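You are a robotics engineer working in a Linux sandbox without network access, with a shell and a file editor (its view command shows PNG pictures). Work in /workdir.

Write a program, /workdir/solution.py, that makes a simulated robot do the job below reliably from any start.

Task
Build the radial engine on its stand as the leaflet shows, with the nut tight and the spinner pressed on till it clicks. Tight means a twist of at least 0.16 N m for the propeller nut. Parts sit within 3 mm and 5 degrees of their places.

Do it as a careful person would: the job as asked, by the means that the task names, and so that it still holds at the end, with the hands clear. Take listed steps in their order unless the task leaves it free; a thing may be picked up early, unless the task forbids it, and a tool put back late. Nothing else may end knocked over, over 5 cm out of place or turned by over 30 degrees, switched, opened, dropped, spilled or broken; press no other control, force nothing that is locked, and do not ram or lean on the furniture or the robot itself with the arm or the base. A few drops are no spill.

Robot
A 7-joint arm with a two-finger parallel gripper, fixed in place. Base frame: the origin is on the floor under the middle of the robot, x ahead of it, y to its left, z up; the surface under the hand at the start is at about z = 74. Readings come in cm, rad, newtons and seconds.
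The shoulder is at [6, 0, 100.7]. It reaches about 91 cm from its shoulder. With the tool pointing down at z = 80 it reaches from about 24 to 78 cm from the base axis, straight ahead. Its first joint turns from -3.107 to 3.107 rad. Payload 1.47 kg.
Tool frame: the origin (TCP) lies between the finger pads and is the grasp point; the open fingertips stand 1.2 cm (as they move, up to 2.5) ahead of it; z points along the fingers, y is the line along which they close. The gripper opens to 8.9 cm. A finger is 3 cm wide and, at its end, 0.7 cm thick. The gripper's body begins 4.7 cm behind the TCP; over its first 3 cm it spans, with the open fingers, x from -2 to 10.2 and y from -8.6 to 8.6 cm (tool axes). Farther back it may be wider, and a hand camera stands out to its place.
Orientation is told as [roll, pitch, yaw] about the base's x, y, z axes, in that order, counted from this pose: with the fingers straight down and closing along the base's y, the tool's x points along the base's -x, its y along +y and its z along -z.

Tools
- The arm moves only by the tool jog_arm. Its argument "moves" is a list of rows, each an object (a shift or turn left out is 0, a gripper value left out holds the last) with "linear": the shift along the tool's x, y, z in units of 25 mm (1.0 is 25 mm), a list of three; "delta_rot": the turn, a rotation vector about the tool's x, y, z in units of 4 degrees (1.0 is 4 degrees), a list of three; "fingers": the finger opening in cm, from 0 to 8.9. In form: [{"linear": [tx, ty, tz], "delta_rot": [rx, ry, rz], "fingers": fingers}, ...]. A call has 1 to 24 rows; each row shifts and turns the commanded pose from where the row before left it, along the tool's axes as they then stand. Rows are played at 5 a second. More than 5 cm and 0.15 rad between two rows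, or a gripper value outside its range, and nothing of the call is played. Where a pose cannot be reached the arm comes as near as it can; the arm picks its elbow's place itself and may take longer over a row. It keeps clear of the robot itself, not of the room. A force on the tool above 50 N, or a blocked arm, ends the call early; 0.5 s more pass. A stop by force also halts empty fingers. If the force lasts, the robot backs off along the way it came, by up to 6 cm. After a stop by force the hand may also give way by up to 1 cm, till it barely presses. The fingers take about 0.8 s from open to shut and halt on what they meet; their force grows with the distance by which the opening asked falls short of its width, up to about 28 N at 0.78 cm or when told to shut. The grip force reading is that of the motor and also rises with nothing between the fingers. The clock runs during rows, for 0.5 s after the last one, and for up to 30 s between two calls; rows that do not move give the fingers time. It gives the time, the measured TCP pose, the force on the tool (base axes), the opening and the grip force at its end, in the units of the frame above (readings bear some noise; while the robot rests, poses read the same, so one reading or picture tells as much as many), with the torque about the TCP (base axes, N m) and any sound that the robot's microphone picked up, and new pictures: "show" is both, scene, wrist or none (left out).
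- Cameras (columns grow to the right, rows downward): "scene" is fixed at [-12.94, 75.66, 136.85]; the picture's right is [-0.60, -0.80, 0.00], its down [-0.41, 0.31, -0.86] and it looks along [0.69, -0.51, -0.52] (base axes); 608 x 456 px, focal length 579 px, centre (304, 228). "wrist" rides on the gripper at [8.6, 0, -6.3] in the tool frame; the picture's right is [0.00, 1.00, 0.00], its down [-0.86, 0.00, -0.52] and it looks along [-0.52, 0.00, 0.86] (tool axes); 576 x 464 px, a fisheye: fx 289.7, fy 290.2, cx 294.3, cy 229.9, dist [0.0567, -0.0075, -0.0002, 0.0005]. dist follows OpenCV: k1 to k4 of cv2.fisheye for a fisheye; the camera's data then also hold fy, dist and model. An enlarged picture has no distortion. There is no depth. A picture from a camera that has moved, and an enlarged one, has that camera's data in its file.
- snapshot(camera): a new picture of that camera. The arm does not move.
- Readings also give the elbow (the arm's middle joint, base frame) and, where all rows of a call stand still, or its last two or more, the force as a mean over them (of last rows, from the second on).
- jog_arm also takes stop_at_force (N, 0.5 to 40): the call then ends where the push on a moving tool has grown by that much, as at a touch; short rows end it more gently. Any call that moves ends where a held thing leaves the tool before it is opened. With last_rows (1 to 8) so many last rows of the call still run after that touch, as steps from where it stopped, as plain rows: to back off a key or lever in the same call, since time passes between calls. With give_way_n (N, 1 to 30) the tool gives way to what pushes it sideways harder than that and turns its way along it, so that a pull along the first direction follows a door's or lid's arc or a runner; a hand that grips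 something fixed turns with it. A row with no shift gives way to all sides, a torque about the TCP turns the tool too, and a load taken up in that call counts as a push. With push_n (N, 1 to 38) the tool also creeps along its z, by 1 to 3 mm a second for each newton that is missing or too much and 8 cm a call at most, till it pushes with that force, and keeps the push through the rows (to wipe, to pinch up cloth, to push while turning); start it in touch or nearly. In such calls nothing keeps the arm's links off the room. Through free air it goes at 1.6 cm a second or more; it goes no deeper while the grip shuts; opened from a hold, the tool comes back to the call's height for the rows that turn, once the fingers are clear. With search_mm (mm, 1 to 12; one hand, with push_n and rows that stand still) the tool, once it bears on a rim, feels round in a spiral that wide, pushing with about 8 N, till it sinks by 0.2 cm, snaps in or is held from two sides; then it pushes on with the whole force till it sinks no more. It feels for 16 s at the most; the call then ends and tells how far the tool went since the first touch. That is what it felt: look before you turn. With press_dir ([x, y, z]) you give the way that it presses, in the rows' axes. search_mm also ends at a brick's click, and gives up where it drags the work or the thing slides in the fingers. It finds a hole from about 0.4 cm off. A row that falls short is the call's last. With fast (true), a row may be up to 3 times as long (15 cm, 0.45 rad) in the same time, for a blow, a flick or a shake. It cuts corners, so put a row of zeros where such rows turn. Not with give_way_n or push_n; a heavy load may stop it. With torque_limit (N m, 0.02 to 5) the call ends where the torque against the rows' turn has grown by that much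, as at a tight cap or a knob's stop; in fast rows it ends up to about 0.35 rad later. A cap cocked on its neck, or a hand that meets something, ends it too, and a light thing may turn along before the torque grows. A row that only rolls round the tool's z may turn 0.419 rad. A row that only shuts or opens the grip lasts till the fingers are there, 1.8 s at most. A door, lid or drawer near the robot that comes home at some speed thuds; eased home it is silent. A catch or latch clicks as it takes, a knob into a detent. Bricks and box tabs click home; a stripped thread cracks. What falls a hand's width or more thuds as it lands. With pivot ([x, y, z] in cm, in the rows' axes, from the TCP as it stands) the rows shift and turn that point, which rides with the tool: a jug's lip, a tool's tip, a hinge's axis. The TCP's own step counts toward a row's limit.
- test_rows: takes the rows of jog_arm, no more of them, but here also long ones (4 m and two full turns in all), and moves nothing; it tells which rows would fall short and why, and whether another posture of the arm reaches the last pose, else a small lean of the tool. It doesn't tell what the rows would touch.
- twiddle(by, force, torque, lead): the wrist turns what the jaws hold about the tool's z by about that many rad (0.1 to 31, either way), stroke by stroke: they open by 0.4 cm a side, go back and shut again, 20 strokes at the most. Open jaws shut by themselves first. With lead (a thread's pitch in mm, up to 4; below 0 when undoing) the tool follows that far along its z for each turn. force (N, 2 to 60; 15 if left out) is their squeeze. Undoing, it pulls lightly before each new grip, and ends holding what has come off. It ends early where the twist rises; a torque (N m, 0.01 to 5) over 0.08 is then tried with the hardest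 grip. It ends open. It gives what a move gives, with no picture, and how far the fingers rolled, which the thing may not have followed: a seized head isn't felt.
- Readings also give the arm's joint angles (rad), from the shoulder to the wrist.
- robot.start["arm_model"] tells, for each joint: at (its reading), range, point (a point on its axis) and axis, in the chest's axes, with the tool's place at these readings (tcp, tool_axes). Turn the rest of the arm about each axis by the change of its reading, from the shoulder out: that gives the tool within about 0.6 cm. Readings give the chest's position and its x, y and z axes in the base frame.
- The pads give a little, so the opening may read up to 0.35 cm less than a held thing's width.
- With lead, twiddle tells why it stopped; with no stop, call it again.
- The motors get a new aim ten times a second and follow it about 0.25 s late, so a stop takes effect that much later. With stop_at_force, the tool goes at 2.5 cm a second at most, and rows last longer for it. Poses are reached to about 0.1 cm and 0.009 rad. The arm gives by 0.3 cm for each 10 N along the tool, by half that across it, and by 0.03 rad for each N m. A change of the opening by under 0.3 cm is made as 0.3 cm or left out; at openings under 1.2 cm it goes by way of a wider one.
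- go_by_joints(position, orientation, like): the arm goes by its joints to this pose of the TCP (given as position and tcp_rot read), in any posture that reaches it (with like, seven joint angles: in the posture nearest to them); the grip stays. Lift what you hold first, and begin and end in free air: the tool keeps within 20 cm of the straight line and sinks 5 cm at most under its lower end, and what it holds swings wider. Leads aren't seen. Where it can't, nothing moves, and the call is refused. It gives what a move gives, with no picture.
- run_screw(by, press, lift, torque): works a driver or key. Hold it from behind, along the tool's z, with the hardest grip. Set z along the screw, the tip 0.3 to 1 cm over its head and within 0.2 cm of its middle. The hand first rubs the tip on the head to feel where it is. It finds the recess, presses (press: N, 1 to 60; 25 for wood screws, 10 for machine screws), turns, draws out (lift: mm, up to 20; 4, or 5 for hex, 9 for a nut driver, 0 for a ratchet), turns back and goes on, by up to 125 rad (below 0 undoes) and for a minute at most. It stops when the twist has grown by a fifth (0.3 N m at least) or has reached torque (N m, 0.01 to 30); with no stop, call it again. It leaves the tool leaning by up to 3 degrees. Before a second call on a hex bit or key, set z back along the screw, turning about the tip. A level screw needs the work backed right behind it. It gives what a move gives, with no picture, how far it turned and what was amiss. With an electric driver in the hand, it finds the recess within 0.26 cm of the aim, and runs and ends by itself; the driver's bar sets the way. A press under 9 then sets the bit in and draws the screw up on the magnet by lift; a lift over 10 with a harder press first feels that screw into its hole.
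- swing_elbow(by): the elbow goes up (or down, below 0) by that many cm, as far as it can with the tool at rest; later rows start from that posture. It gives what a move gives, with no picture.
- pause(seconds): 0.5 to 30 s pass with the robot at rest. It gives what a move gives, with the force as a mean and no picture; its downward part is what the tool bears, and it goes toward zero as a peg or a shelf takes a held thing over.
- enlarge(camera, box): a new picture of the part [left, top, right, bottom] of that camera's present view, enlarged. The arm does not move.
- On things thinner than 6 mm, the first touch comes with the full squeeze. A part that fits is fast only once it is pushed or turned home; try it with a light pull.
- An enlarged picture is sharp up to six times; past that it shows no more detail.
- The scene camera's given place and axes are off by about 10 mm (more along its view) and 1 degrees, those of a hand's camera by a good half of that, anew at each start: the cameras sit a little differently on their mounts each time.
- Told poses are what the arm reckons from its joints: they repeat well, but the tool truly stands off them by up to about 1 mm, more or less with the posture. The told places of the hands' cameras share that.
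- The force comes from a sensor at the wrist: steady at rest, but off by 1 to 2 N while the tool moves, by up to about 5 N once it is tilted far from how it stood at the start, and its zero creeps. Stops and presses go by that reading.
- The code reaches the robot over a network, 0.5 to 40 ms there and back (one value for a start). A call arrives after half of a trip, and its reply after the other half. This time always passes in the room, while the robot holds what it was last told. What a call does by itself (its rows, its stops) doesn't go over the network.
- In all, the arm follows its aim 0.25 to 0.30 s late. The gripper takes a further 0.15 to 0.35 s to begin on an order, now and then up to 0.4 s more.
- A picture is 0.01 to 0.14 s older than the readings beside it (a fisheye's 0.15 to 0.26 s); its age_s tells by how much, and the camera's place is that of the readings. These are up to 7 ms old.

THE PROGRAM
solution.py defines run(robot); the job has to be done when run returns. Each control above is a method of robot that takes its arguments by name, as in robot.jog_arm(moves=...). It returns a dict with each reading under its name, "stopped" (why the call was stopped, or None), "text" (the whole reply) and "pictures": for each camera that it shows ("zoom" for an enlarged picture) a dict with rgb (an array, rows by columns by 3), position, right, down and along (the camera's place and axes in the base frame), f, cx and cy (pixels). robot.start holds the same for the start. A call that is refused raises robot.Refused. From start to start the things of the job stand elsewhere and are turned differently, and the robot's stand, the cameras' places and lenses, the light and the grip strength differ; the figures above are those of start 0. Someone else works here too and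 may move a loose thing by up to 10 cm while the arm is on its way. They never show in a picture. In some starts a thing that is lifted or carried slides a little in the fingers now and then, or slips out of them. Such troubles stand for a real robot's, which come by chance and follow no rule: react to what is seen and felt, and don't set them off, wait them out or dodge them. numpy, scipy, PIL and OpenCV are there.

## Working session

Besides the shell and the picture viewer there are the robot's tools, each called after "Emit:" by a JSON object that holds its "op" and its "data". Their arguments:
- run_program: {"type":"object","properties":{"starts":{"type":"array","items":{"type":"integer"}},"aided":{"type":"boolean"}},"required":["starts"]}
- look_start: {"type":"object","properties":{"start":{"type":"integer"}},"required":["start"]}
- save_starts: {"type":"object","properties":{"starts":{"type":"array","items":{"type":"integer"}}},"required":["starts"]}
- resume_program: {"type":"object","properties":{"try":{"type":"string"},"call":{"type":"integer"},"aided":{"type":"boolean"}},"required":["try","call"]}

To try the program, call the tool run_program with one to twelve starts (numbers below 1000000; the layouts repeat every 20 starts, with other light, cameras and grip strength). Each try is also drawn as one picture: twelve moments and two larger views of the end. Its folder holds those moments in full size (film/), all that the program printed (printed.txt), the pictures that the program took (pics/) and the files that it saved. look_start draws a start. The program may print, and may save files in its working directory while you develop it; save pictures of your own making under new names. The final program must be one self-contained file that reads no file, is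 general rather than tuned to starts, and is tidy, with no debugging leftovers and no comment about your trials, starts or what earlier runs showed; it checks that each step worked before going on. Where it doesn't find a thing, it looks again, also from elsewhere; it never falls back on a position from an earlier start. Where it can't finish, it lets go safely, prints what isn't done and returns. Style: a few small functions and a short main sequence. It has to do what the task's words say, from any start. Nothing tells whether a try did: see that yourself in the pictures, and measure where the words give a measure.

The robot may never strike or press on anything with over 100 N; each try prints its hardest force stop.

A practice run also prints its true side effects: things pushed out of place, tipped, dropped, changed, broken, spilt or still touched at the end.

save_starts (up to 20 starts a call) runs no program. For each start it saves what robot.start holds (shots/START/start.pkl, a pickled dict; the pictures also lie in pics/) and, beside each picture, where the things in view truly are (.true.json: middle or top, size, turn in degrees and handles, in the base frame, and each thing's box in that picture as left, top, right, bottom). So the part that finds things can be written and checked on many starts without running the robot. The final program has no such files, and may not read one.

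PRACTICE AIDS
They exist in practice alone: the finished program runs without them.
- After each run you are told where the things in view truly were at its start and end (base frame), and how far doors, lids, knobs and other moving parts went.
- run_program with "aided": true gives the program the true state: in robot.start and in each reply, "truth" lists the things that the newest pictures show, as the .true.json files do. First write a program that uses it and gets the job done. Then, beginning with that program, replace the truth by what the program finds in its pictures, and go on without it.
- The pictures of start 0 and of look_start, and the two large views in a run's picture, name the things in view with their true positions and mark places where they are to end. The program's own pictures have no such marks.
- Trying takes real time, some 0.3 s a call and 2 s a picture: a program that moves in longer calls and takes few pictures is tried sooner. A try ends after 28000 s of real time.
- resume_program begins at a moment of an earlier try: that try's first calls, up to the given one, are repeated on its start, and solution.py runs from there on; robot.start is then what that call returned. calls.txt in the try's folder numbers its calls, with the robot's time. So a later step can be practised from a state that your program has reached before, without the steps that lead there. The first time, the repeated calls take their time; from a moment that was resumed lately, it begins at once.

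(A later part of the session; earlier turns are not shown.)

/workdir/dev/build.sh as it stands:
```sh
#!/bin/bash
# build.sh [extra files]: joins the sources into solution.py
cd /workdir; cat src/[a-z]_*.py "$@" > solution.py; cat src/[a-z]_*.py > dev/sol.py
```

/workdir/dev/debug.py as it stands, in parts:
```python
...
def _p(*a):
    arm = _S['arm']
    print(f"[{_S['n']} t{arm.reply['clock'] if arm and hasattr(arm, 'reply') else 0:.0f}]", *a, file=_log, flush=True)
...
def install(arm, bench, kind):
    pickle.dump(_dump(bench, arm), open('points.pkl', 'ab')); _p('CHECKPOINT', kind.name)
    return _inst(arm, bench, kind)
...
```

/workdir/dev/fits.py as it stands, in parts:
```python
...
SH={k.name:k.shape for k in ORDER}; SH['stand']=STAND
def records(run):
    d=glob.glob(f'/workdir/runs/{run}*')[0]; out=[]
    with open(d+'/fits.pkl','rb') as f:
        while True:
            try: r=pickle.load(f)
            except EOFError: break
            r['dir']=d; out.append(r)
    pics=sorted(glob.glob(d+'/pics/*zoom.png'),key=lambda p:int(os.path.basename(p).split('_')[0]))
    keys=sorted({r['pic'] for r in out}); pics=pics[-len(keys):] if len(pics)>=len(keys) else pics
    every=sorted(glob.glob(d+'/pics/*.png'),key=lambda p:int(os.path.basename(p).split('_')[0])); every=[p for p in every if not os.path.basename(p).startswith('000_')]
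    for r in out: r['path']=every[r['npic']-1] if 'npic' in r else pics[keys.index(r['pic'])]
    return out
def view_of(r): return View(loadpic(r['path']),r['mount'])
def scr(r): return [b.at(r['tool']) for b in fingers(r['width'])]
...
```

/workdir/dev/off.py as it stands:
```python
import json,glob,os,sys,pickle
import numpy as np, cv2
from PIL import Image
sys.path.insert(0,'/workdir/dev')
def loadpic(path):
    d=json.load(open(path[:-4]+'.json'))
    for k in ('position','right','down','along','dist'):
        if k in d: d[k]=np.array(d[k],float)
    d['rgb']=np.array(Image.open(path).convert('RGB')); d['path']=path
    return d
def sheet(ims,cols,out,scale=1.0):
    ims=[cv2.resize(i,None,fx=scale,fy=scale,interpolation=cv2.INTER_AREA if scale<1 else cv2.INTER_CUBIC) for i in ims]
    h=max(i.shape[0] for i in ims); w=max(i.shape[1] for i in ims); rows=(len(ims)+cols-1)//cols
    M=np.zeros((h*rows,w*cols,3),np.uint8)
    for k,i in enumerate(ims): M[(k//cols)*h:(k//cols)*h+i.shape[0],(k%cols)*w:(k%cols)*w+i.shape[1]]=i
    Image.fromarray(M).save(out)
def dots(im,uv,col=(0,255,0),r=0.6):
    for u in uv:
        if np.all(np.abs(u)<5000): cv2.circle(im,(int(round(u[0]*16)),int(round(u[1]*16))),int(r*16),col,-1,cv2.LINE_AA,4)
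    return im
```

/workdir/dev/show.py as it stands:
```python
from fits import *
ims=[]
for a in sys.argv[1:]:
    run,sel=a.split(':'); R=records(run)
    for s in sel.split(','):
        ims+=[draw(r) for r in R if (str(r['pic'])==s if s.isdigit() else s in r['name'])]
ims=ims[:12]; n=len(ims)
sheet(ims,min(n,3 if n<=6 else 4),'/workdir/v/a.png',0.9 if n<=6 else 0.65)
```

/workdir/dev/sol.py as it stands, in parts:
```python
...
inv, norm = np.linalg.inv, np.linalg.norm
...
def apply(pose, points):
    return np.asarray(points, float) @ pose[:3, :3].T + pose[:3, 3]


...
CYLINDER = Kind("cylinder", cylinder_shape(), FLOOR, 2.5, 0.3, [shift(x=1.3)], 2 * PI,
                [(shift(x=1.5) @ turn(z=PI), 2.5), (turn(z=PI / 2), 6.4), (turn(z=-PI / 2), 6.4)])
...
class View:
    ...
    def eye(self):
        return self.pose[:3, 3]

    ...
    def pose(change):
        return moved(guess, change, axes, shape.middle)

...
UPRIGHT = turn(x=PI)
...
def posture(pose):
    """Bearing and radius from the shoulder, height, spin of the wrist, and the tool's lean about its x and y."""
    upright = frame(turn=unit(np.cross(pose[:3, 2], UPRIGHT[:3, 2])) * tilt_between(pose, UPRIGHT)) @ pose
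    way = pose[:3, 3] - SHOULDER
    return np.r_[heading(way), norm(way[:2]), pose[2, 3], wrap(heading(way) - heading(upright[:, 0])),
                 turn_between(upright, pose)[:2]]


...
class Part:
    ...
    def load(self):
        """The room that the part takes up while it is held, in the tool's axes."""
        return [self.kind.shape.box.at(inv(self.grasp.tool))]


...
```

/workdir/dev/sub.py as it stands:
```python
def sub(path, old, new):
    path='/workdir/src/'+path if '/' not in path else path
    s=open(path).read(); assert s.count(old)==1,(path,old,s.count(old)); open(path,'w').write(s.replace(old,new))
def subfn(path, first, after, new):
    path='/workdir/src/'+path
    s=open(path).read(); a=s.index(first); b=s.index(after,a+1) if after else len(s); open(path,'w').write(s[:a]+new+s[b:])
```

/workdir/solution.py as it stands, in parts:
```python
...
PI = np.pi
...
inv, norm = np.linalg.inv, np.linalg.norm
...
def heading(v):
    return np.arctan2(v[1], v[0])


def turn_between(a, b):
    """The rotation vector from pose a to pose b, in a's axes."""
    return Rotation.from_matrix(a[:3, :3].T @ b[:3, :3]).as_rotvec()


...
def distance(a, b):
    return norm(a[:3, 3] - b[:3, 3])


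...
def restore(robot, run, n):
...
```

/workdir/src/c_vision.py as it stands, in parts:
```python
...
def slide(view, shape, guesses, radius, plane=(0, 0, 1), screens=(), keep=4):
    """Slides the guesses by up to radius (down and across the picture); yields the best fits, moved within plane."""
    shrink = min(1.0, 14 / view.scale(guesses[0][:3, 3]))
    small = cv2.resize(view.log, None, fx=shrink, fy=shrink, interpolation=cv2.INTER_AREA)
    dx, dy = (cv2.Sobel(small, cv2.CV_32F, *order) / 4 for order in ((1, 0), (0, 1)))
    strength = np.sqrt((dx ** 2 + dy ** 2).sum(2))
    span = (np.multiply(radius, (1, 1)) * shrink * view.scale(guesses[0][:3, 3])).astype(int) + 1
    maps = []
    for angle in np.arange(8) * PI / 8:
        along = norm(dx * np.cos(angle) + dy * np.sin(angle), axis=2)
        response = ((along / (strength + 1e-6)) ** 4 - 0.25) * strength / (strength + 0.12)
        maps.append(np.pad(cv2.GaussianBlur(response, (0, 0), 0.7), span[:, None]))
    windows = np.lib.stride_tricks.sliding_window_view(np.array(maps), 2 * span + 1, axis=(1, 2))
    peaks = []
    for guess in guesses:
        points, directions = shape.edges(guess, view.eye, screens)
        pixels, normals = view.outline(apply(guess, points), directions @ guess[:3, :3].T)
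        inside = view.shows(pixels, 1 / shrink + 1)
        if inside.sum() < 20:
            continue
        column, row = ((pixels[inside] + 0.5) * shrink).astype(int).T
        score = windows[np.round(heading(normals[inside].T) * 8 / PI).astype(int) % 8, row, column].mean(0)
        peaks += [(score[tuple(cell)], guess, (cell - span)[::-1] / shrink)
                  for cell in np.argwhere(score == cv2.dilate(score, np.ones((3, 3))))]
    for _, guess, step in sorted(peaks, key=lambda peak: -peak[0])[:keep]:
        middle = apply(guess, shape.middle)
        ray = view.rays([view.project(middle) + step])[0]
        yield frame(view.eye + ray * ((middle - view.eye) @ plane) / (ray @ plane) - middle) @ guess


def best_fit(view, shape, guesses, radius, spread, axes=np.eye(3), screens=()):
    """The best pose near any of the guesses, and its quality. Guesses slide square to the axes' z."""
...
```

```bash
cd /workdir && grep -v "take \|plan_lift" runs/030_start30/log.txt | cut -c1-200 | head -70
```

```text
[276 t492] CHECKPOINT cylinder
[280 t498]   fit cylinder q=0.75 d=[-0.87  0.14 -0.  ] r(deg)=[ -0.     0.   -13.15] err [-0.05  0.04 -0.  ] yaw 0.3 truetilt 0
[289 t512]   fit cylinder q=0.79 d=[ 0.04  0.04 -0.08] r(deg)=[0.02 0.28 0.94] err [ 0.01 -0.06  0.03] yaw 0.0 truetilt 0
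[292 t516]     feel False left [ 0.07 -0.1   0.66] F [1.4, -1.9, 0.6] M [0.04, -0.01, -0.03]
[293 t517] relaxed [-0.01  0.03  0.05] [ 2. -0. -0.] [1.6, -2.4, 0.7] [0.01, 0.02, -0.02] off [0.08 0.02 2.2 ] [ 2.56 -6.77 -2.73]
[294 t519]     feel False left [ 0.01 -0.01  0.64] F [0.9, -1.5, 0.3] M [0.06, 0.04, -0.01]
[295 t520] relaxed [ 0.03  0.   -0.02] [ 0.   -2.    0.01] [0.3, -0.2, -0.1] [0.04, 0.03, 0.0] off [0.09 0.05 2.13] [ 5.21  0.38 -0.75]
[296 t522]     feel False left [ 0.   -0.04  0.54] F [0.1, -0.4, 0.1] M [0.02, 0.06, -0.01]
[297 t523] relaxed [0.02 0.01 0.01] [0. 0. 0.] [0.0, -0.5, -0.1] [0.06, 0.02, 0.0] off [0.11 0.05 2.06] [4.9  6.37 0.23]
[298 t524]     feel False left [ 0.01 -0.01  0.53] F [0.2, -0.4, -0.2] M [0.06, 0.01, -0.01]
[299 t526] relaxed [0.01 0.   0.  ] [0. 0. 0.] [0.1, -0.4, 0.0] [0.06, 0.04, 0.0] off [0.12 0.06 2.03] [ 6.62 11.48  4.2 ]
[300 t527]     feel False left [0.01 0.   0.51] F [0.3, -0.6, 0.4] M [0.06, 0.06, -0.01]
[301 t529] relaxed [ 0.04  0.   -0.01] [0. 0. 0.] [0.2, -0.5, 0.2] [0.06, 0.06, 0.0] off [0.13 0.1  2.01] [ 6.32 16.49  8.18]
[302 t530]     feel False left [ 0.01 -0.01  0.48] F [0.3, -0.6, 0.3] M [0.06, 0.06, -0.01]
[303 t532] relaxed [0.01 0.01 0.  ] [0. 0. 0.] [0.3, -0.6, -0.2] [0.08, 0.04, 0.0] off [0.13 0.12 1.98] [ 8.02 21.59  9.13]
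[306 t535]   fit cylinder q=0.67 d=[ 0.37 -0.29  0.96] r(deg)=[ 0.06 34.99  0.59] err [ 0.32 -0.17 -0.94] yaw -4.3 truetilt 2
[306 t535] enter TROUBLE the cylinder has slid in the fingers post [ 0.83 61.35 84.23  1.79  0.   -0.01] w 2.48 q [ 1.16  0.65 -0.43  1.55  0.32  1.    1.59] F [0.5, -0.2, -0.3]
[307 t535]   TEXT swing_elbow out of reach, approached as far as the arm can: row 1
[311 t548]     feel False left [ 0.   -0.03  0.08] F [0.3, -0.3, 0.6] M [0.07, -0.01, 0.0]
[314 t552] set_down (0.0s) post [ 0.67 60.73 84.74  1.79  0.   -0.  ] w 4.08 q [ 0.86  0.59 -0.24  1.59  0.17  0.98  1.68] F [0.3, -0.2, -0.3]
[314 t552] clear_hand (0.1s) post [ 0.67 60.73 84.74  1.79  0.   -0.  ] w 4.08 q [ 0.86  0.59 -0.24  1.59  0.17  0.98  1.68] F [0.3, -0.2, -0.3]
[314 t552] CHECKPOINT cylinder
[318 t556]   fit cylinder q=0.81 d=[-0.05  0.02 -0.  ] r(deg)=[-0.   -0.   -0.04] err [-0.09  0.05 -0.  ] yaw 0.0 truetilt 0
[327 t569]   fit cylinder q=0.76 d=[-0.05  0.   -0.05] r(deg)=[-0.05  1.44  0.02] err [-0.12  0.11  0.05] yaw -0.0 truetilt 0
[330 t573]     feel False left [ 0.   -0.02  0.52] F [-0.4, -1.1, 0.3] M [0.05, 0.01, 0.04]
[331 t575] relaxed [0.01 0.03 0.03] [0. 0. 0.] [-0.3, -0.7, 0.2] [0.05, 0.04, 0.03] off [-0.02  0.02  2.08] [4.18 2.67 1.31]
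[332 t576]     feel False left [0.01 0.01 0.54] F [0.3, -0.4, -0.2] M [0.07, 0.05, 0.0]
[333 t578] relaxed [ 0.01 -0.02  0.  ] [0.03 0.01 1.  ] [0.3, -0.4, -0.2] [0.08, 0.05, 0.0] off [-0.01  0.03  2.04] [6.31 7.63 5.24]
[334 t579]     feel False left [ 0.02 -0.01  0.47] F [0.4, -0.8, 0.0] M [0.09, 0.06, 0.0]
[335 t580] relaxed [0.01 0.01 0.01] [-0.08 -0.01 -2.  ] [0.1, -0.6, -0.1] [0.03, 0.03, 0.01] off [-0.01  0.05  1.99] [ 6.41 12.64 10.22]
[336 t582]     feel False left [ 0.01 -0.01  0.46] F [0.4, -0.7, 0.0] M [0.06, 0.04, 0.01]
[337 t583] relaxed [0. 0. 0.] [0. 0. 0.] [0.2, -0.8, -0.1] [0.06, 0.06, 0.02] off [-0.01  0.05  1.97] [ 6.53 18.65 13.21]
[338 t584]     feel False left [-0.02 -0.02  0.38] F [-0.1, -0.6, -0.4] M [0.07, 0.02, 0.0]
[339 t586] relaxed [0.01 0.   0.04] [0. 0. 0.] [-0.2, -1.0, -0.6] [0.04, 0.04, 0.03] off [-0.01  0.03  1.93] [ 8.57 23.63 19.12]
[340 t587] enter (0.2s) post [ 0.82 61.16 81.71  1.85  0.01 -0.05] w 2.48 q [ 0.94  0.63 -0.16  1.61  0.18  0.89  1.72] F [0.0, -0.4, 0.1]
[342 t590]     feel False left [ 0.01 -0.01  0.52] F [0.2, -0.2, 0.5] M [-0.06, -0.01, 0.03]
[343 t591] relaxed [-0.01 -0.01  0.01] [1.29 2.06 5.97] [-0.4, -0.8, 0.3] [0.0, -0.01, 0.13] off [-0.    0.06  0.72] [10.54 21.58 18.05]
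[344 t593]     feel False left [0.01 0.01 0.5 ] F [-0.1, 0.1, 0.1] M [-0.04, -0.03, 0.0]
[345 t594] relaxed [0. 0. 0.] [0. 0. 0.] [0.1, -0.2, 0.2] [0.0, -0.02, 0.01] off [-0.01  0.06  0.71] [10.51 23.61 24.04]
[346 t596]     feel False left [0.  0.  0.5] F [-0.1, 0.0, 0.5] M [-0.05, -0.03, 0.0]
[347 t597] relaxed [0. 0. 0.] [0. 0. 0.] [-0.2, 0.1, 0.4] [-0.07, -0.02, 0.01] off [-0.01  0.06  0.7 ] [10.51 23.61 24.04]
[348 t598]     feel False left [0.01 0.   0.48] F [0.1, 0.3, 0.4] M [-0.06, -0.02, -0.03]
[349 t600] relaxed [-0.01  0.    0.  ] [0. 0. 0.] [-0.1, 0.2, 0.3] [-0.06, -0.02, -0.02] off [-0.01  0.06  0.68] [11.49 23.61 26.  ]
[349 t600] lower TROUBLE the cylinder sticks post [ 0.82 61.21 80.92  1.84  0.01 -0.05] w 2.52 q [ 0.94  0.64 -0.16  1.62  0.18  0.87  1.71] F [-0.1, 0.2, 0.3]
[350 t600]   TEXT swing_elbow out of reach, approached as far as the arm can: row 1
[357 t619] set_down (0.0s) post [ 0.67 60.59 84.85  1.83  0.   -0.  ] w 4.08 q [ 0.85  0.58 -0.23  1.6   0.15  0.97  1.74] F [0.2, -0.3, 0.0]
[357 t619] clear_hand (0.1s) post [ 0.67 60.59 84.85  1.83  0.   -0.  ] w 4.08 q [ 0.85  0.58 -0.23  1.6   0.15  0.97  1.74] F [0.2, -0.3, 0.0]
[357 t619] CHECKPOINT cylinder
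[361 t622]   fit cylinder q=0.80 d=[-0.02 -0.04 -0.  ] r(deg)=[-0.   -0.    0.24] err [-0.06 -0.   -0.  ] yaw 0.4 truetilt 0
[370 t635]   fit cylinder q=0.78 d=[0.17 0.05 0.02] r(deg)=[-0.38  0.39  0.38] err [-0.01 -0.06  0.05] yaw -0.1 truetilt 0
[373 t639]     feel False left [-0.06 -0.    0.7 ] F [-0.1, -0.9, 0.3] M [0.04, 0.09, 0.02]
[374 t641] relaxed [ 0.04 -0.04  0.03] [-0.   -2.    0.01] [-0.1, -0.8, 0.5] [0.07, 0.09, 0.03] off [ 0.01 -0.04  2.23] [-1.62  0.16 -1.87]
[375 t642]     feel False left [-0.06 -0.02  0.6 ] F [0.1, -0.4, -0.2] M [0.03, 0.04, 0.02]
[376 t644] relaxed [0.01 0.   0.02] [0. 0. 0.] [0.0, -1.4, -0.7] [0.04, 0.06, 0.03] off [-0.01 -0.09  2.12] [-0.63  2.16  2.13]
[377 t645] enter (0.2s) post [ 0.83 61.32 81.9   1.83  0.01 -0.01] w 2.48 q [ 0.95  0.64 -0.15  1.59  0.13  0.92  1.75] F [0.1, -1.0, 0.1]
[380 t649]     feel False left [ 0.   -0.01  0.66] F [0.0, -0.8, 0.4] M [0.03, 0.06, 0.02]
[380 t649] lower (0.0s) h 0.06
[386 t656]   fit cylinder q=0.80 d=[ 0.    0.1  -0.13] r(deg)=[-0.42 -0.69 -0.11] err [-0.06  0.19 -0.05] yaw -0.0 truetilt 2
[386 t656] install (0.8s) =====cylinder
```

```bash
cd /workdir/dev && python show.py 030_start30:289,306
```

```text
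(no output)
```

View /workdir/v/a.png

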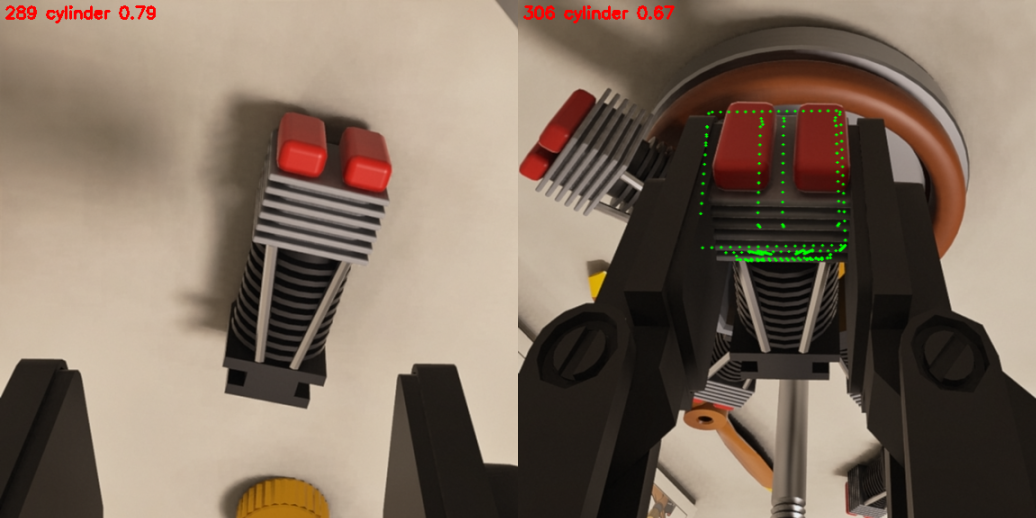

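```bash
cd /workdir/dev && ls ../runs/030_start30/pics | head -4; python - <<'EOF'
from sub import *
sub('c_vision.py','''        column, row = ((pixels[inside] + 0.5) * shrink).astype(int).T
        score = windows[np.round(heading(normals[inside].T) * 8 / PI).astype(int) % 8, row, column].mean(0)
''','''        marks = np.c_[np.round(heading(normals.T) * 8 / PI) % 8, (pixels[:, ::-1] + 0.5) * shrink]
        marks = np.unique(marks[inside].astype(int), axis=0)
        score = windows[tuple(marks.T)].sum(0) / np.sqrt(len(marks))
''')
sub('/workdir/dev/fits.py',"    for r in out: r['path']=every[r['npic']-1]","    off=len(every)-max(r.get('npic',0) for r in out) if out and 'npic' in out[0] and 'restore(robot, ' in open(d+'/solution.py').read().split('def run(robot)')[-1] else 0\n    for r in out: r['path']=every[r['npic']-1+off]")
EOF
cd ..; bash dev/build.sh; cd dev; cat > t14.py <<'EOF'
from fits import *
import time
from multiprocessing import Pool
def job(a):
    run,r=a
    v=view_of(r); pose,q=best_fit(v,SH[r['name']],r['guesses'],r['radius'],r['spread'],r['axes'],scr(r))
    return run,r['pic'],r['name'],r['q'],q,distance(pose,r['pose']),np.degrees(norm(turn_between(pose,r['pose'])))
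J=[(run,r) for run in sys.argv[1:] for r in records(run) if r['name']!='stand']
with Pool(2) as p: out=p.map(job,J)
for o in out:
    if abs(o[3]-o[4])>0.04 or o[5]>0.12: print(o[:3],np.array(o[3:]))
print(len(out), np.mean([o[4]-o[3] for o in out]))
EOF
OMP_NUM_THREADS=1 python t14.py 030_start30 027_start37 027_start30 027_start41 022_start11 022_start6 022_start9 022_start15
```

```text
317_zoom.json
317_zoom.png
321_zoom.json
321_zoom.png
('030_start30', 306, 'cylinder') [ 0.67  0.73  1.3  38.08]
('027_start30', 108, 'cam gear') [0.21 0.2  1.13 0.  ]
('027_start30', 276, 'cylinder') [0.79 0.84 0.01 2.21]
('022_start15', 40, 'exhaust ring') [0.38 0.73 0.81 0.  ]
360 0.001272214929969994
```

```bash
cd /workdir && python - <<'EOF'
import glob,re,collections
C=collections.Counter()
for p in glob.glob('runs/02[27]_*/log.txt'):
    n=0; kind=''
    for l in open(p):
        if 'CHECKPOINT' in l: kind=l.split('CHECKPOINT')[1].strip()
        if 'feel False' in l: n+=1; continue
        m=re.search(r'sink \(.*\) (\w+) goal ([\d.]+)',l)
        if m and n: C[(kind,m[2],m[1],n)]+=1
        if m and kind=='cylinder' and m[2]=='1.50': C['all cyl']+=1
        n=0
for k in sorted(C,key=str): print(k,C[k])
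EOF
```

```text
('cam gear', '3.20', 'True', 1) 1
('cam gear', '3.20', 'True', 2) 1
('cam gear', '3.35', 'True', 1) 1
('cam gear', '3.35', 'True', 3) 1
('cam gear', '9.80', 'True', 1) 2
('cylinder', '0.10', 'True', 1) 3
('cylinder', '0.10', 'True', 4) 1
('cylinder', '0.20', 'False', 5) 1
('cylinder', '0.60', 'True', 5) 1
('cylinder', '1.50', 'False', 10) 2
('cylinder', '1.50', 'False', 12) 1
('cylinder', '1.50', 'False', 4) 2
('cylinder', '1.50', 'False', 5) 4
('cylinder', '1.50', 'False', 6) 4
('cylinder', '1.50', 'False', 7) 1
('cylinder', '1.50', 'False', 8) 1
('cylinder', '1.50', 'True', 1) 22
('cylinder', '1.50', 'True', 2) 7
('cylinder', '1.50', 'True', 3) 8
('cylinder', '1.50', 'True', 4) 7
('cylinder', '1.50', 'True', 5) 3
('cylinder', '1.50', 'True', 6) 7
('cylinder', '1.50', 'True', 8) 1
('drive washer', '2.00', 'True', 1) 5
('drive washer', '2.00', 'True', 3) 1
('drive washer', '4.40', 'True', 1) 2
('drive washer', '4.40', 'True', 2) 1
('nose case', '2.15', 'True', 6) 1
('nose case', '2.30', 'True', 1) 2
('pressure washer', '2.10', 'True', 3) 1
('pressure washer', '2.10', 'True', 4) 1
('propeller nut', '1.30', 'True', 1) 3
('propeller', '0.40', 'True', 1) 1
('propeller', '0.60', 'True', 1) 2
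('spinner', '0.30', 'False', 4) 5
('spinner', '0.30', 'True', 1) 1
all cyl 170
```

```bash
cd /workdir/dev && cat > t15.py <<'EOF'
from fits import *
import re
rows=[]
for d in sorted(glob.glob('/workdir/runs/02[27]_*')):
    R=[]
    with open(d+'/fits.pkl','rb') as f:
        while True:
            try: R.append(pickle.load(f))
            except EOFError: break
    L=open(d+'/log.txt').read().split('\n')
    C=[r for r in R if r['name']=='cylinder']
    for i,r in enumerate(C):
        if abs(r['pose'][2,3]-77.6)<0.4 and r['q']>0.6 and i and C[i-1]['pose'][2,3]>80:
            seat=r['guesses'][len(r['guesses'])//2]; j=i-1
            while C[j-1]['pose'][2,3]>80: j-=1
            h=C[j]
            k=[n for n,l in enumerate(L) if l.startswith(f"[{h['pic']} ") and 'fit cyl' in l][0]
            left=[];F=[]
            for l in L[k+1:]:
                if 'feel False' not in l: break
                left.append([float(x) for x in re.search(r'left \[(.*?)\]',l)[1].split()]); F.append(eval(re.search(r'F (\[.*?\])',l)[1]))
            s=seat[:3,:3].T@np.sum(left,0) if left else np.zeros(3)
            foot=apply(inv(seat)@r['pose'],(-2.67,0,1.2))-[-2.67,0,1.2]
            hold=inv(h['pose'])@h['tool']
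            rows.append([len(left),*s[:2],*foot[:2],left[0][2] if left else 0,posture(h['tool'])[3],np.degrees(turn_between(UPRIGHT,hold)[1]),int(d.split('start')[1])])
A=np.array(rows); np.save('/tmp/A.npy',A)
print(len(A),'placed foot mean',A[:,3:5].mean(0),A[:,3:5].std(0))
for n in (0,1,2,3):
    B=A[A[:,0]==n] if n<3 else A[A[:,0]>=3]
    print(n,len(B),'shift',B[:,1:3].mean(0),B[:,1:3].std(0),'foot',B[:,3:5].mean(0),B[:,3:5].std(0),'first',B[:,5].mean().round(2),'swing',B[:,7].mean().round(2))
for s in np.unique(A[:,8]): 
    B=A[A[:,8]==s]; print(int(s),B[:,0].astype(int),B[:,1].sum().round(2),B[:,2].sum().round(2), B[:,3].mean().round(2))
for a in np.arange(-3.2,3.2,0.8):
    B=A[(A[:,6]>a)&(A[:,6]<a+.8)]; print(round(a,1),len(B),(B[:,0]>0).mean().round(2),B[B[:,0]>0,1:3].mean(0))
EOF
python t15.py
```

```text
154 placed foot mean [-0.04  0.  ] [0.05 0.03]
0 95 shift [0. 0.] [0. 0.] foot [-0.04  0.  ] [0.04 0.03] first 0.0 swing -0.89
1 19 shift [0.07 0.01] [0.06 0.04] foot [-0.03  0.  ] [0.05 0.03] first 0.55 swing -0.72
2 7 shift [ 0.11 -0.  ] [0.04 0.01] foot [-0.07 -0.  ] [0.04 0.02] first 0.67 swing 0.02
3 33 shift [ 0.14 -0.  ] [0.09 0.06] foot [-0.04 -0.  ] [0.05 0.03] first 0.73 swing -0.62
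5 [0 0 0 0 1 0 6] 0.23 -0.09 -0.04
6 [3 0 0 6 0 0 4] 0.41 0.03 -0.02
9 [0 0 0 0 0 8 3] 0.35 -0.06 -0.05
11 [0 0 0 0 0 7 1 1] 0.37 0.11 -0.07
12 [0 5 0 0 0 0 0] 0.11 -0.08 -0.04
13 [0 0 0 0 6 5 1] 0.22 0.04 -0.05
14 [0 0 0 1 0 0 4] 0.31 0.04 -0.03
16 [0 0 1 0 1 6 4] 0.47 -0.12 -0.03
18 [0 1 1 1 0 3 3] 0.47 0.06 -0.07
19 [ 0 10  0  0  0  1] 0.32 0.03 0.01
30 [0 0 0 0 5 0 0] 0.11 0.02 -0.0
31 [0 1 0 0 0 6 3] 0.35 0.0 -0.02
32 [2 8 0 0 0 1 2] 0.49 -0.09 -0.04
33 [ 0  0  0  0 12  1  1] 0.4 0.08 -0.06
34 [1 0 0 4 0 2 5] -0.1 0.14 -0.04
35 [0 0 0 0 1 4 4] 0.39 0.09 -0.06
36 [0 0 0 0 2 0 2] 0.28 0.01 -0.05
37 [0 0 0 0 1 6 1] 0.27 -0.09 -0.01
38 [0 0 0 0 0 3 6] 0.31 -0.09 -0.04
39 [0 0 0 0 0 4 3] 0.29 0.04 -0.05
40 [0 0 0 0 0 0 2] 0.1 0.01 -0.05
41 [ 0  0  0 10  5  2  6] 0.51 -0.02 -0.06
-3.2 9 0.78 [ 0.12 -0.02]
-2.4 19 0.89 [ 0.14 -0.03]
-1.6 22 0.14 [ 0.12 -0.01]
-0.8 22 0.05 [-0.06  0.  ]
-0.0 22 0.0 [nan nan]
0.8 22 0.18 [0.15 0.01]
1.6 19 0.53 [0.12 0.03]
2.4 19 0.89 [0.08 0.03]/workdir/dev/t15.py:34: RuntimeWarning: Mean of empty slice.
  B=A[(A[:,6]>a)&(A[:,6]<a+.8)]; print(round(a,1),len(B),(B[:,0]>0).mean().round(2),B[B[:,0]>0,1:3].mean(0))
numpy/_core/_methods.py:136: RuntimeWarning: invalid value encountered in divide
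  ret = um.true_divide(
```

```bash
cd /workdir && cat > dev/x5.py <<'EOF'
_sk = sink
def sink(arm, part, goal, *a, **k):
    def off(): return (inv(part.pose) @ arm.pose @ inv(part.hold))
    def s(): return f"foot {apply(off(), (-2.67, 0, 0)) - [-2.67, 0, 0]} turn {turn_between(np.eye(4), off()) * 1000}"
    if goal == 1.5: _p('  before', s(), 'spin', posture(arm.pose)[3].round(2))
    r = _sk(arm, part, goal, *a, **k)
    if goal in (1.5, 0.2): _p('  after', s(), 'F', part.pose[:3, :3].T @ arm.reply['force'])
    return r
def run(robot):
    arm, bench = restore(robot, '027_start35', NN)
    for _ in range(7): install(arm, bench, CYLINDER)
EOF
N=$(grep -m1 "CHECKPOINT cylinder" runs/027_start35/log.txt | sed 's/\[\([0-9]*\) .*/\1/'); echo $N; sed -i "s/NN/$N/" dev/x5.py; bash dev/build.sh dev/debug.py dev/x5.py
```

```text
88
```

Emit:
{"op": "resume_program", "data": {"try": "runs/027_start35", "call": 88, "aided": true}}

```text
start 35: the program ran to its end; ended at 536 s after 244 calls; force stops 0; side effects: none; picture: runs/031_start35/film.png
truly, at the start (base frame, cm): exhaust ring middle [56.3, 4.3, 74.7], turned -89.0 degrees; cam gear middle [50.9, 31.8, 75.7], turned -159.0 degrees; nose case middle [37.5, -2.5, 75.5], turned 92.0 degrees; ignition ring middle [39.9, -18.0, 74.5], turned -32.0 degrees; drive washer middle [51.0, -7.2, 74.5], turned -57.0 degrees; two-blade propeller middle [60.8, 44.6, 74.6], turned -88.0 degrees; pressure washer middle [67.8, -1.2, 74.4], turned 127.0 degrees; engine cylinder middle [66.9, 31.9, 75.2], turned 73.0 degrees; engine cylinder middle [67.5, 54.0, 75.2], turned 16.0 degrees; engine cylinder middle [57.8, 63.9, 75.2], turned 91.0 degrees; engine cylinder middle [43.9, 61.3, 75.2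], turned 90.0 degrees; engine cylinder middle [37.9, 18.9, 75.2], turned 132.0 degrees; engine cylinder middle [41.8, 48.6, 75.2], turned 62.0 degrees; engine cylinder middle [42.3, 28.2, 75.2], turned 82.0 degrees; propeller nut middle [66.1, 16.2, 74.5], turned -155.0 degrees; spinner middle [38.1, 4.8, 75.4], turned 170.0 degrees
truly, at the end (base frame, cm): exhaust ring middle [52.0, 20.1, 76.3], turned -53.0 degrees; cam gear middle [52.0, 20.0, 79.3], turned -171.0 degrees; nose case middle [37.5, -2.5, 75.5], turned 92.0 degrees; ignition ring middle [39.9, -18.0, 74.5], turned -32.0 degrees; drive washer middle [51.0, -7.2, 74.5], turned -57.0 degrees; two-blade propeller middle [60.8, 44.6, 74.6], turned -88.0 degrees; pressure washer middle [67.8, -1.2, 74.4], turned 127.0 degrees; engine cylinder middle [57.8, 20.0, 78.7], turned 0.0 degrees; engine cylinder middle [50.7, 14.4, 78.7], turned -103.0 degrees; engine cylinder middle [46.8, 17.5, 78.7], turned -154.0 degrees; engine cylinder middle [46.8, 22.6, 78.7], turned 154.0 degrees; engine cylinder middle [50.7, 25.7, 78.7], turned 103.0 degrees; engine cylinder middle [55.6, 15.5, 78.7], turned -51.0 degrees; engine cylinder middle [55.6, 24.6, 78.7], turned 51.0 degrees; propeller nut middle [66.1, 16.2, 74.5], turned -155.0 degrees; spinner middle [38.1, 4.8, 75.4], turned 170.0 degrees
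```

```bash
cd /workdir && grep -E "before|after|feel F|fit cyl" runs/031_start35/log.txt | grep -v "r(deg)=\[ *-\?0\.  *-\?0\. " | sed 's/M \[.*//; s/r(deg)=\[[^]]*\]//' | cut -c1-150; grep -m2 calibrate runs/027_start35/log.txt | cut -c1-150
```

```text
[101 t187]   fit cylinder q=0.79 d=[0.   0.09 0.03]  err [ 0.06 -0.03 -0.01] yaw 0.2 truetilt 0
[103 t189]   before foot [-0.04  0.    2.7 ] turn [3.01 0.92 2.31] spin -0.43
[104 t191]   after foot [ 0.04 -0.04  1.53] turn [3.01 0.92 2.31] F [ 0.3   0.11 -0.1 ]
[106 t194]   after foot [ 0.04 -0.01  0.21] turn [3.01 0.92 2.31] F [0.59 0.22 0.2 ]
[107 t196]     feel False left [ 0.01 -0.01  0.67] F [-0.1, 0.2, 1.2] 
[113 t203]   fit cylinder q=0.83 d=[ 0.01  0.03 -0.04]  err [ 0.05 -0.05  0.03] yaw 0.4 truetilt 2
[126 t223]   fit cylinder q=0.81 d=[-0.07  0.06  0.04]  err [ 0.02  0.01 -0.  ] yaw -0.6 truetilt 0
[128 t225]   before foot [0.04 0.03 2.72] turn [-1.95  0.31  2.11] spin -1.26
[129 t228]   after foot [0.01 0.01 1.4 ] turn [-1.95  0.31  2.11] F [0.34 0.13 0.  ]
[131 t230]   after foot [ 0.02 -0.01  0.22] turn [-1.95  0.31  2.11] F [0.31 0.03 0.1 ]
[132 t232]     feel False left [ 0.04 -0.01  0.61] F [-0.1, 0.0, 1.2] 
[138 t239]   fit cylinder q=0.76 d=[ 0.01 -0.1  -0.15]  err [ 0.07 -0.17 -0.08] yaw -0.2 truetilt 2
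[151 t259]   fit cylinder q=0.79 d=[0.07 0.02 0.07]  err [0.11 0.01 0.  ] yaw -0.2 truetilt 0
[153 t261]   before foot [0.05 0.03 2.69] turn [ 1.31 -7.93 -3.49] spin 0.36
[154 t263]   after foot [0.05 0.04 1.52] turn [-0.71 -5.95 -3.5 ] F [-0.1  0.2  0.2]
[156 t266]   after foot [0.04 0.02 0.13] turn [-0.71 -5.95 -3.5 ] F [ 0.1  0.2 -0.1]
[157 t268]     feel False left [0.01 0.03 0.66] F [-0.2, 0.0, 1.0] 
[163 t275]   fit cylinder q=0.80 d=[-0.08  0.03 -0.13]  err [-0.07  0.04 -0.07] yaw 0.0 truetilt 2
[176 t299]   fit cylinder q=0.77 d=[ 0.13 -0.01 -0.01]  err [ 0.05 -0.07 -0.01] yaw -0.3 truetilt 0
[178 t301]   before foot [-0.01 -0.05  2.66] turn [-2.79 -4.24  3.04] spin 1.16
[179 t303]   after foot [0.04 0.01 1.51] turn [-0.76 -6.2   1.03] F [2.61 0.22 1.  ]
[181 t306]   after foot [ 0.05 -0.02  0.17] turn [-0.79 -4.2   3.03] F [2.73 0.38 1.  ]
[182 t308]     feel False left [0.01 0.04 0.62] F [0.9, -0.9, 1.4] 
[188 t315]   fit cylinder q=0.83 d=[ 0.03 -0.02 -0.03]  err [ 0.06 -0.02  0.04] yaw -0.5 truetilt 2
[204 t342]     feel False left [-0.05  0.04  0.48] F [-0.1, -0.6, 1.7] 
[221 t370]   fit cylinder q=0.78 d=[-0.07 -0.04 -0.12]  err [ 0.    0.03 -0.01] yaw 0.0 truetilt 0
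[223 t372]   before foot [-0.07 -0.01  2.69] turn [ 4.5   2.42 -1.77] spin 2.07
[224 t374]   after foot [0.02 0.01 1.45] turn [ 3.53  0.4  -2.74] F [ 1.09  0.15 -0.1 ]
[226 t377]   after foot [-0.01 -0.02  0.18] turn [ 4.5   2.41 -4.77] F [1.24 1.31 0.6 ]
[227 t378]     feel False left [0.01 0.   0.58] F [-0.3, -0.8, 1.1] 
[233 t385]   fit cylinder q=0.83 d=[-0.03 -0.05 -0.06]  err [ 0.02 -0.06  0.01] yaw 0.0 truetilt 2
[262 t435]   fit cylinder q=0.78 d=[ 0.03  0.02 -0.06]  err [ 0.   -0.01  0.05] yaw -0.2 truetilt 0
[264 t437]   before foot [-0.04 -0.04  2.76] turn [-8.54  1.01  0.37] spin -2.18
[265 t440]     feel False left [-0.05 -0.    0.6 ] F [-1.2, 0.3, 0.1] 
[266 t441]   after foot [ 0.05 -0.05  1.64] turn [-6.52 -0.97  0.36] F [2.78 0.68 1.5 ]
[268 t443]   after foot [ 0.04 -0.02  0.29] turn [-7.52 -0.99  2.36] F [2.33 0.01 1.4 ]
[269 t445]     feel False left [ 0.   -0.01  0.67] F [-0.7, 0.0, 1.2] 
[275 t452]   fit cylinder q=0.79 d=[ 0.08  0.   -0.12]  err [ 0.12 -0.08 -0.05] yaw 0.3 truetilt 2
[305 t504]   fit cylinder q=0.79 d=[ 0.1  -0.08 -0.11]  err [-0.06 -0.03  0.13] yaw 0.0 truetilt 1
[307 t506]   before foot [ 0.   -0.02  2.68] turn [-4.13  1.38  3.91] spin 3.08
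[308 t508]     feel False left [-0.05 -0.01  0.77] F [-0.4, -0.8, 0.4] 
[309 t509]     feel False left [-0.01  0.01  0.79] F [-0.3, -0.6, 0.7] 
[310 t510]     feel False left [-0.02 -0.01  0.71] F [-0.4, -0.6, 0.5] 
[311 t512]     feel False left [-0.02  0.01  0.7 ] F [0.1, -0.6, 0.5] 
[312 t513]     feel False left [-0.02 -0.01  0.63] F [0.2, -0.6, 0.4] 
[313 t514]     feel False left [ 0.   -0.02  0.62] F [0.3, -0.9, 0.7] 
[313 t514]   after foot [ 0.09 -0.01  2.16] turn [-0.27 15.44 -3.14] F [0.12 0.94 0.7 ]
[316 t517]   fit cylinder q=0.79 d=[-0.12  0.05  0.  ]  err [ 0.06 -0.01  0.08] yaw -0.4 truetilt 1
[318 t519]   before foot [-0.08 -0.    2.69] turn [-0.82  4.57 -3.55] spin 3.09
[319 t521]     feel False left [-0.04  0.02  0.57] F [-0.1, -0.7, 0.9] 
[320 t522]     feel False left [-0.01 -0.01  0.56] F [0.2, -0.7, 0.1] 
[321 t523]     feel False left [-0.01 -0.01  0.54] F [0.1, -0.6, 0.3] 
[322 t525]   after foot [ 0.01 -0.01  1.54] turn [-0.9  10.57 -1.55] F [0.17 0.36 0.3 ]
[324 t527]     feel False left [-0.02 -0.03  0.14] F [-0.1, -0.8, 1.4] 
[325 t528]   after foot [-0.01  0.02  0.37] turn [-0.92 13.57 -2.55] F [1.11 0.69 3.  ]
[326 t529]     feel False left [-0.01  0.    0.94] F [-0.2, -0.9, 1.5] 
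[332 t536]   fit cylinder q=0.79 d=[ 0.06  0.06 -0.09]  err [ 0.1   0.07 -0.03] yaw -0.4 truetilt 2
[36 t68] calibrate (0.0s) mount [-0.12  0.14 -0.51] [-1.78 -1.62 -1.7 ] stand [52.04 20.01 73.97] -0.05 err 0.29
[36 t68] calibrate (0.0s) mount [-0. -0. -0.] [-0.08  0.07 -0.22] stand [52.04 20.01 73.97] -0.04 err 0.29
```

```bash
cd /workdir; ls; ls dev src runs | head -150; wc -l src/*.py; cat dev/build.sh
```

```text
dev
lay.py
lay2.py
mont.py
pics
runs
shots
solution.py
src
start0
v
dev:
ba.py
build.sh
debug.py
e1.py
e2.py
e3.py
e4.py
e5.py
e6.py
e7.py
fitround.py
fits.py
fitstand.py
geo.py
he0.npy
lf.pkl
lib0.py
off.py
rect.py
resume.sh
ring.py
show.py
sol.py
sub.py
sum.sh
t1.py
t10.py
t11.py
t12.py
t13.py
t14.py
t15.py
t2.py
t3.py
t4.py
t5.py
t6.py
t7.py
t8.py
t9.py
x1.py
x2.py
x3.py
x4.py
x5.py
xr.py
xs.npy

runs:
002_start0
003_start0
004_start0
005_start0
006_start0
007_start20
007_start21
007_start22
007_start23
007_start24
007_start25
007_start26
007_start27
007_start28
007_start29
008_start0
009_start0
010_start0
011_start0
012_start0
013_start0
014_start0
015_start0
016_start0
017_start0
018_start0
019_start1
019_start2
019_start3
019_start4
020_start4
021_start10
021_start11
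021_start3
021_start5
021_start6
021_start7
021_start8
021_start9
022_start11
022_start12
022_start13
022_start14
022_start15
022_start16
022_start17
022_start18
022_start19
022_start5
022_start6
022_start9
023_start5
024_start16
025_start19
026_start13
027_start30
027_start31
027_start32
027_start33
027_start34
027_start35
027_start36
027_start37
027_start38
027_start39
027_start40
027_start41
028_start30
029_start30
030_start30
031_start35

src:
a_base.py
b_shapes.py
c_vision.py
d_arm.py
e_plan.py
f_job.py
   80 src/a_base.py
  226 src/b_shapes.py
  311 src/c_vision.py
  115 src/d_arm.py
  215 src/e_plan.py
  384 src/f_job.py
 1331 total
#!/bin/bash
# build.sh [extra files]: joins the sources into solution.py
cd /workdir; cat src/[a-z]_*.py "$@" > solution.py; cat src/[a-z]_*.py > dev/sol.py
```

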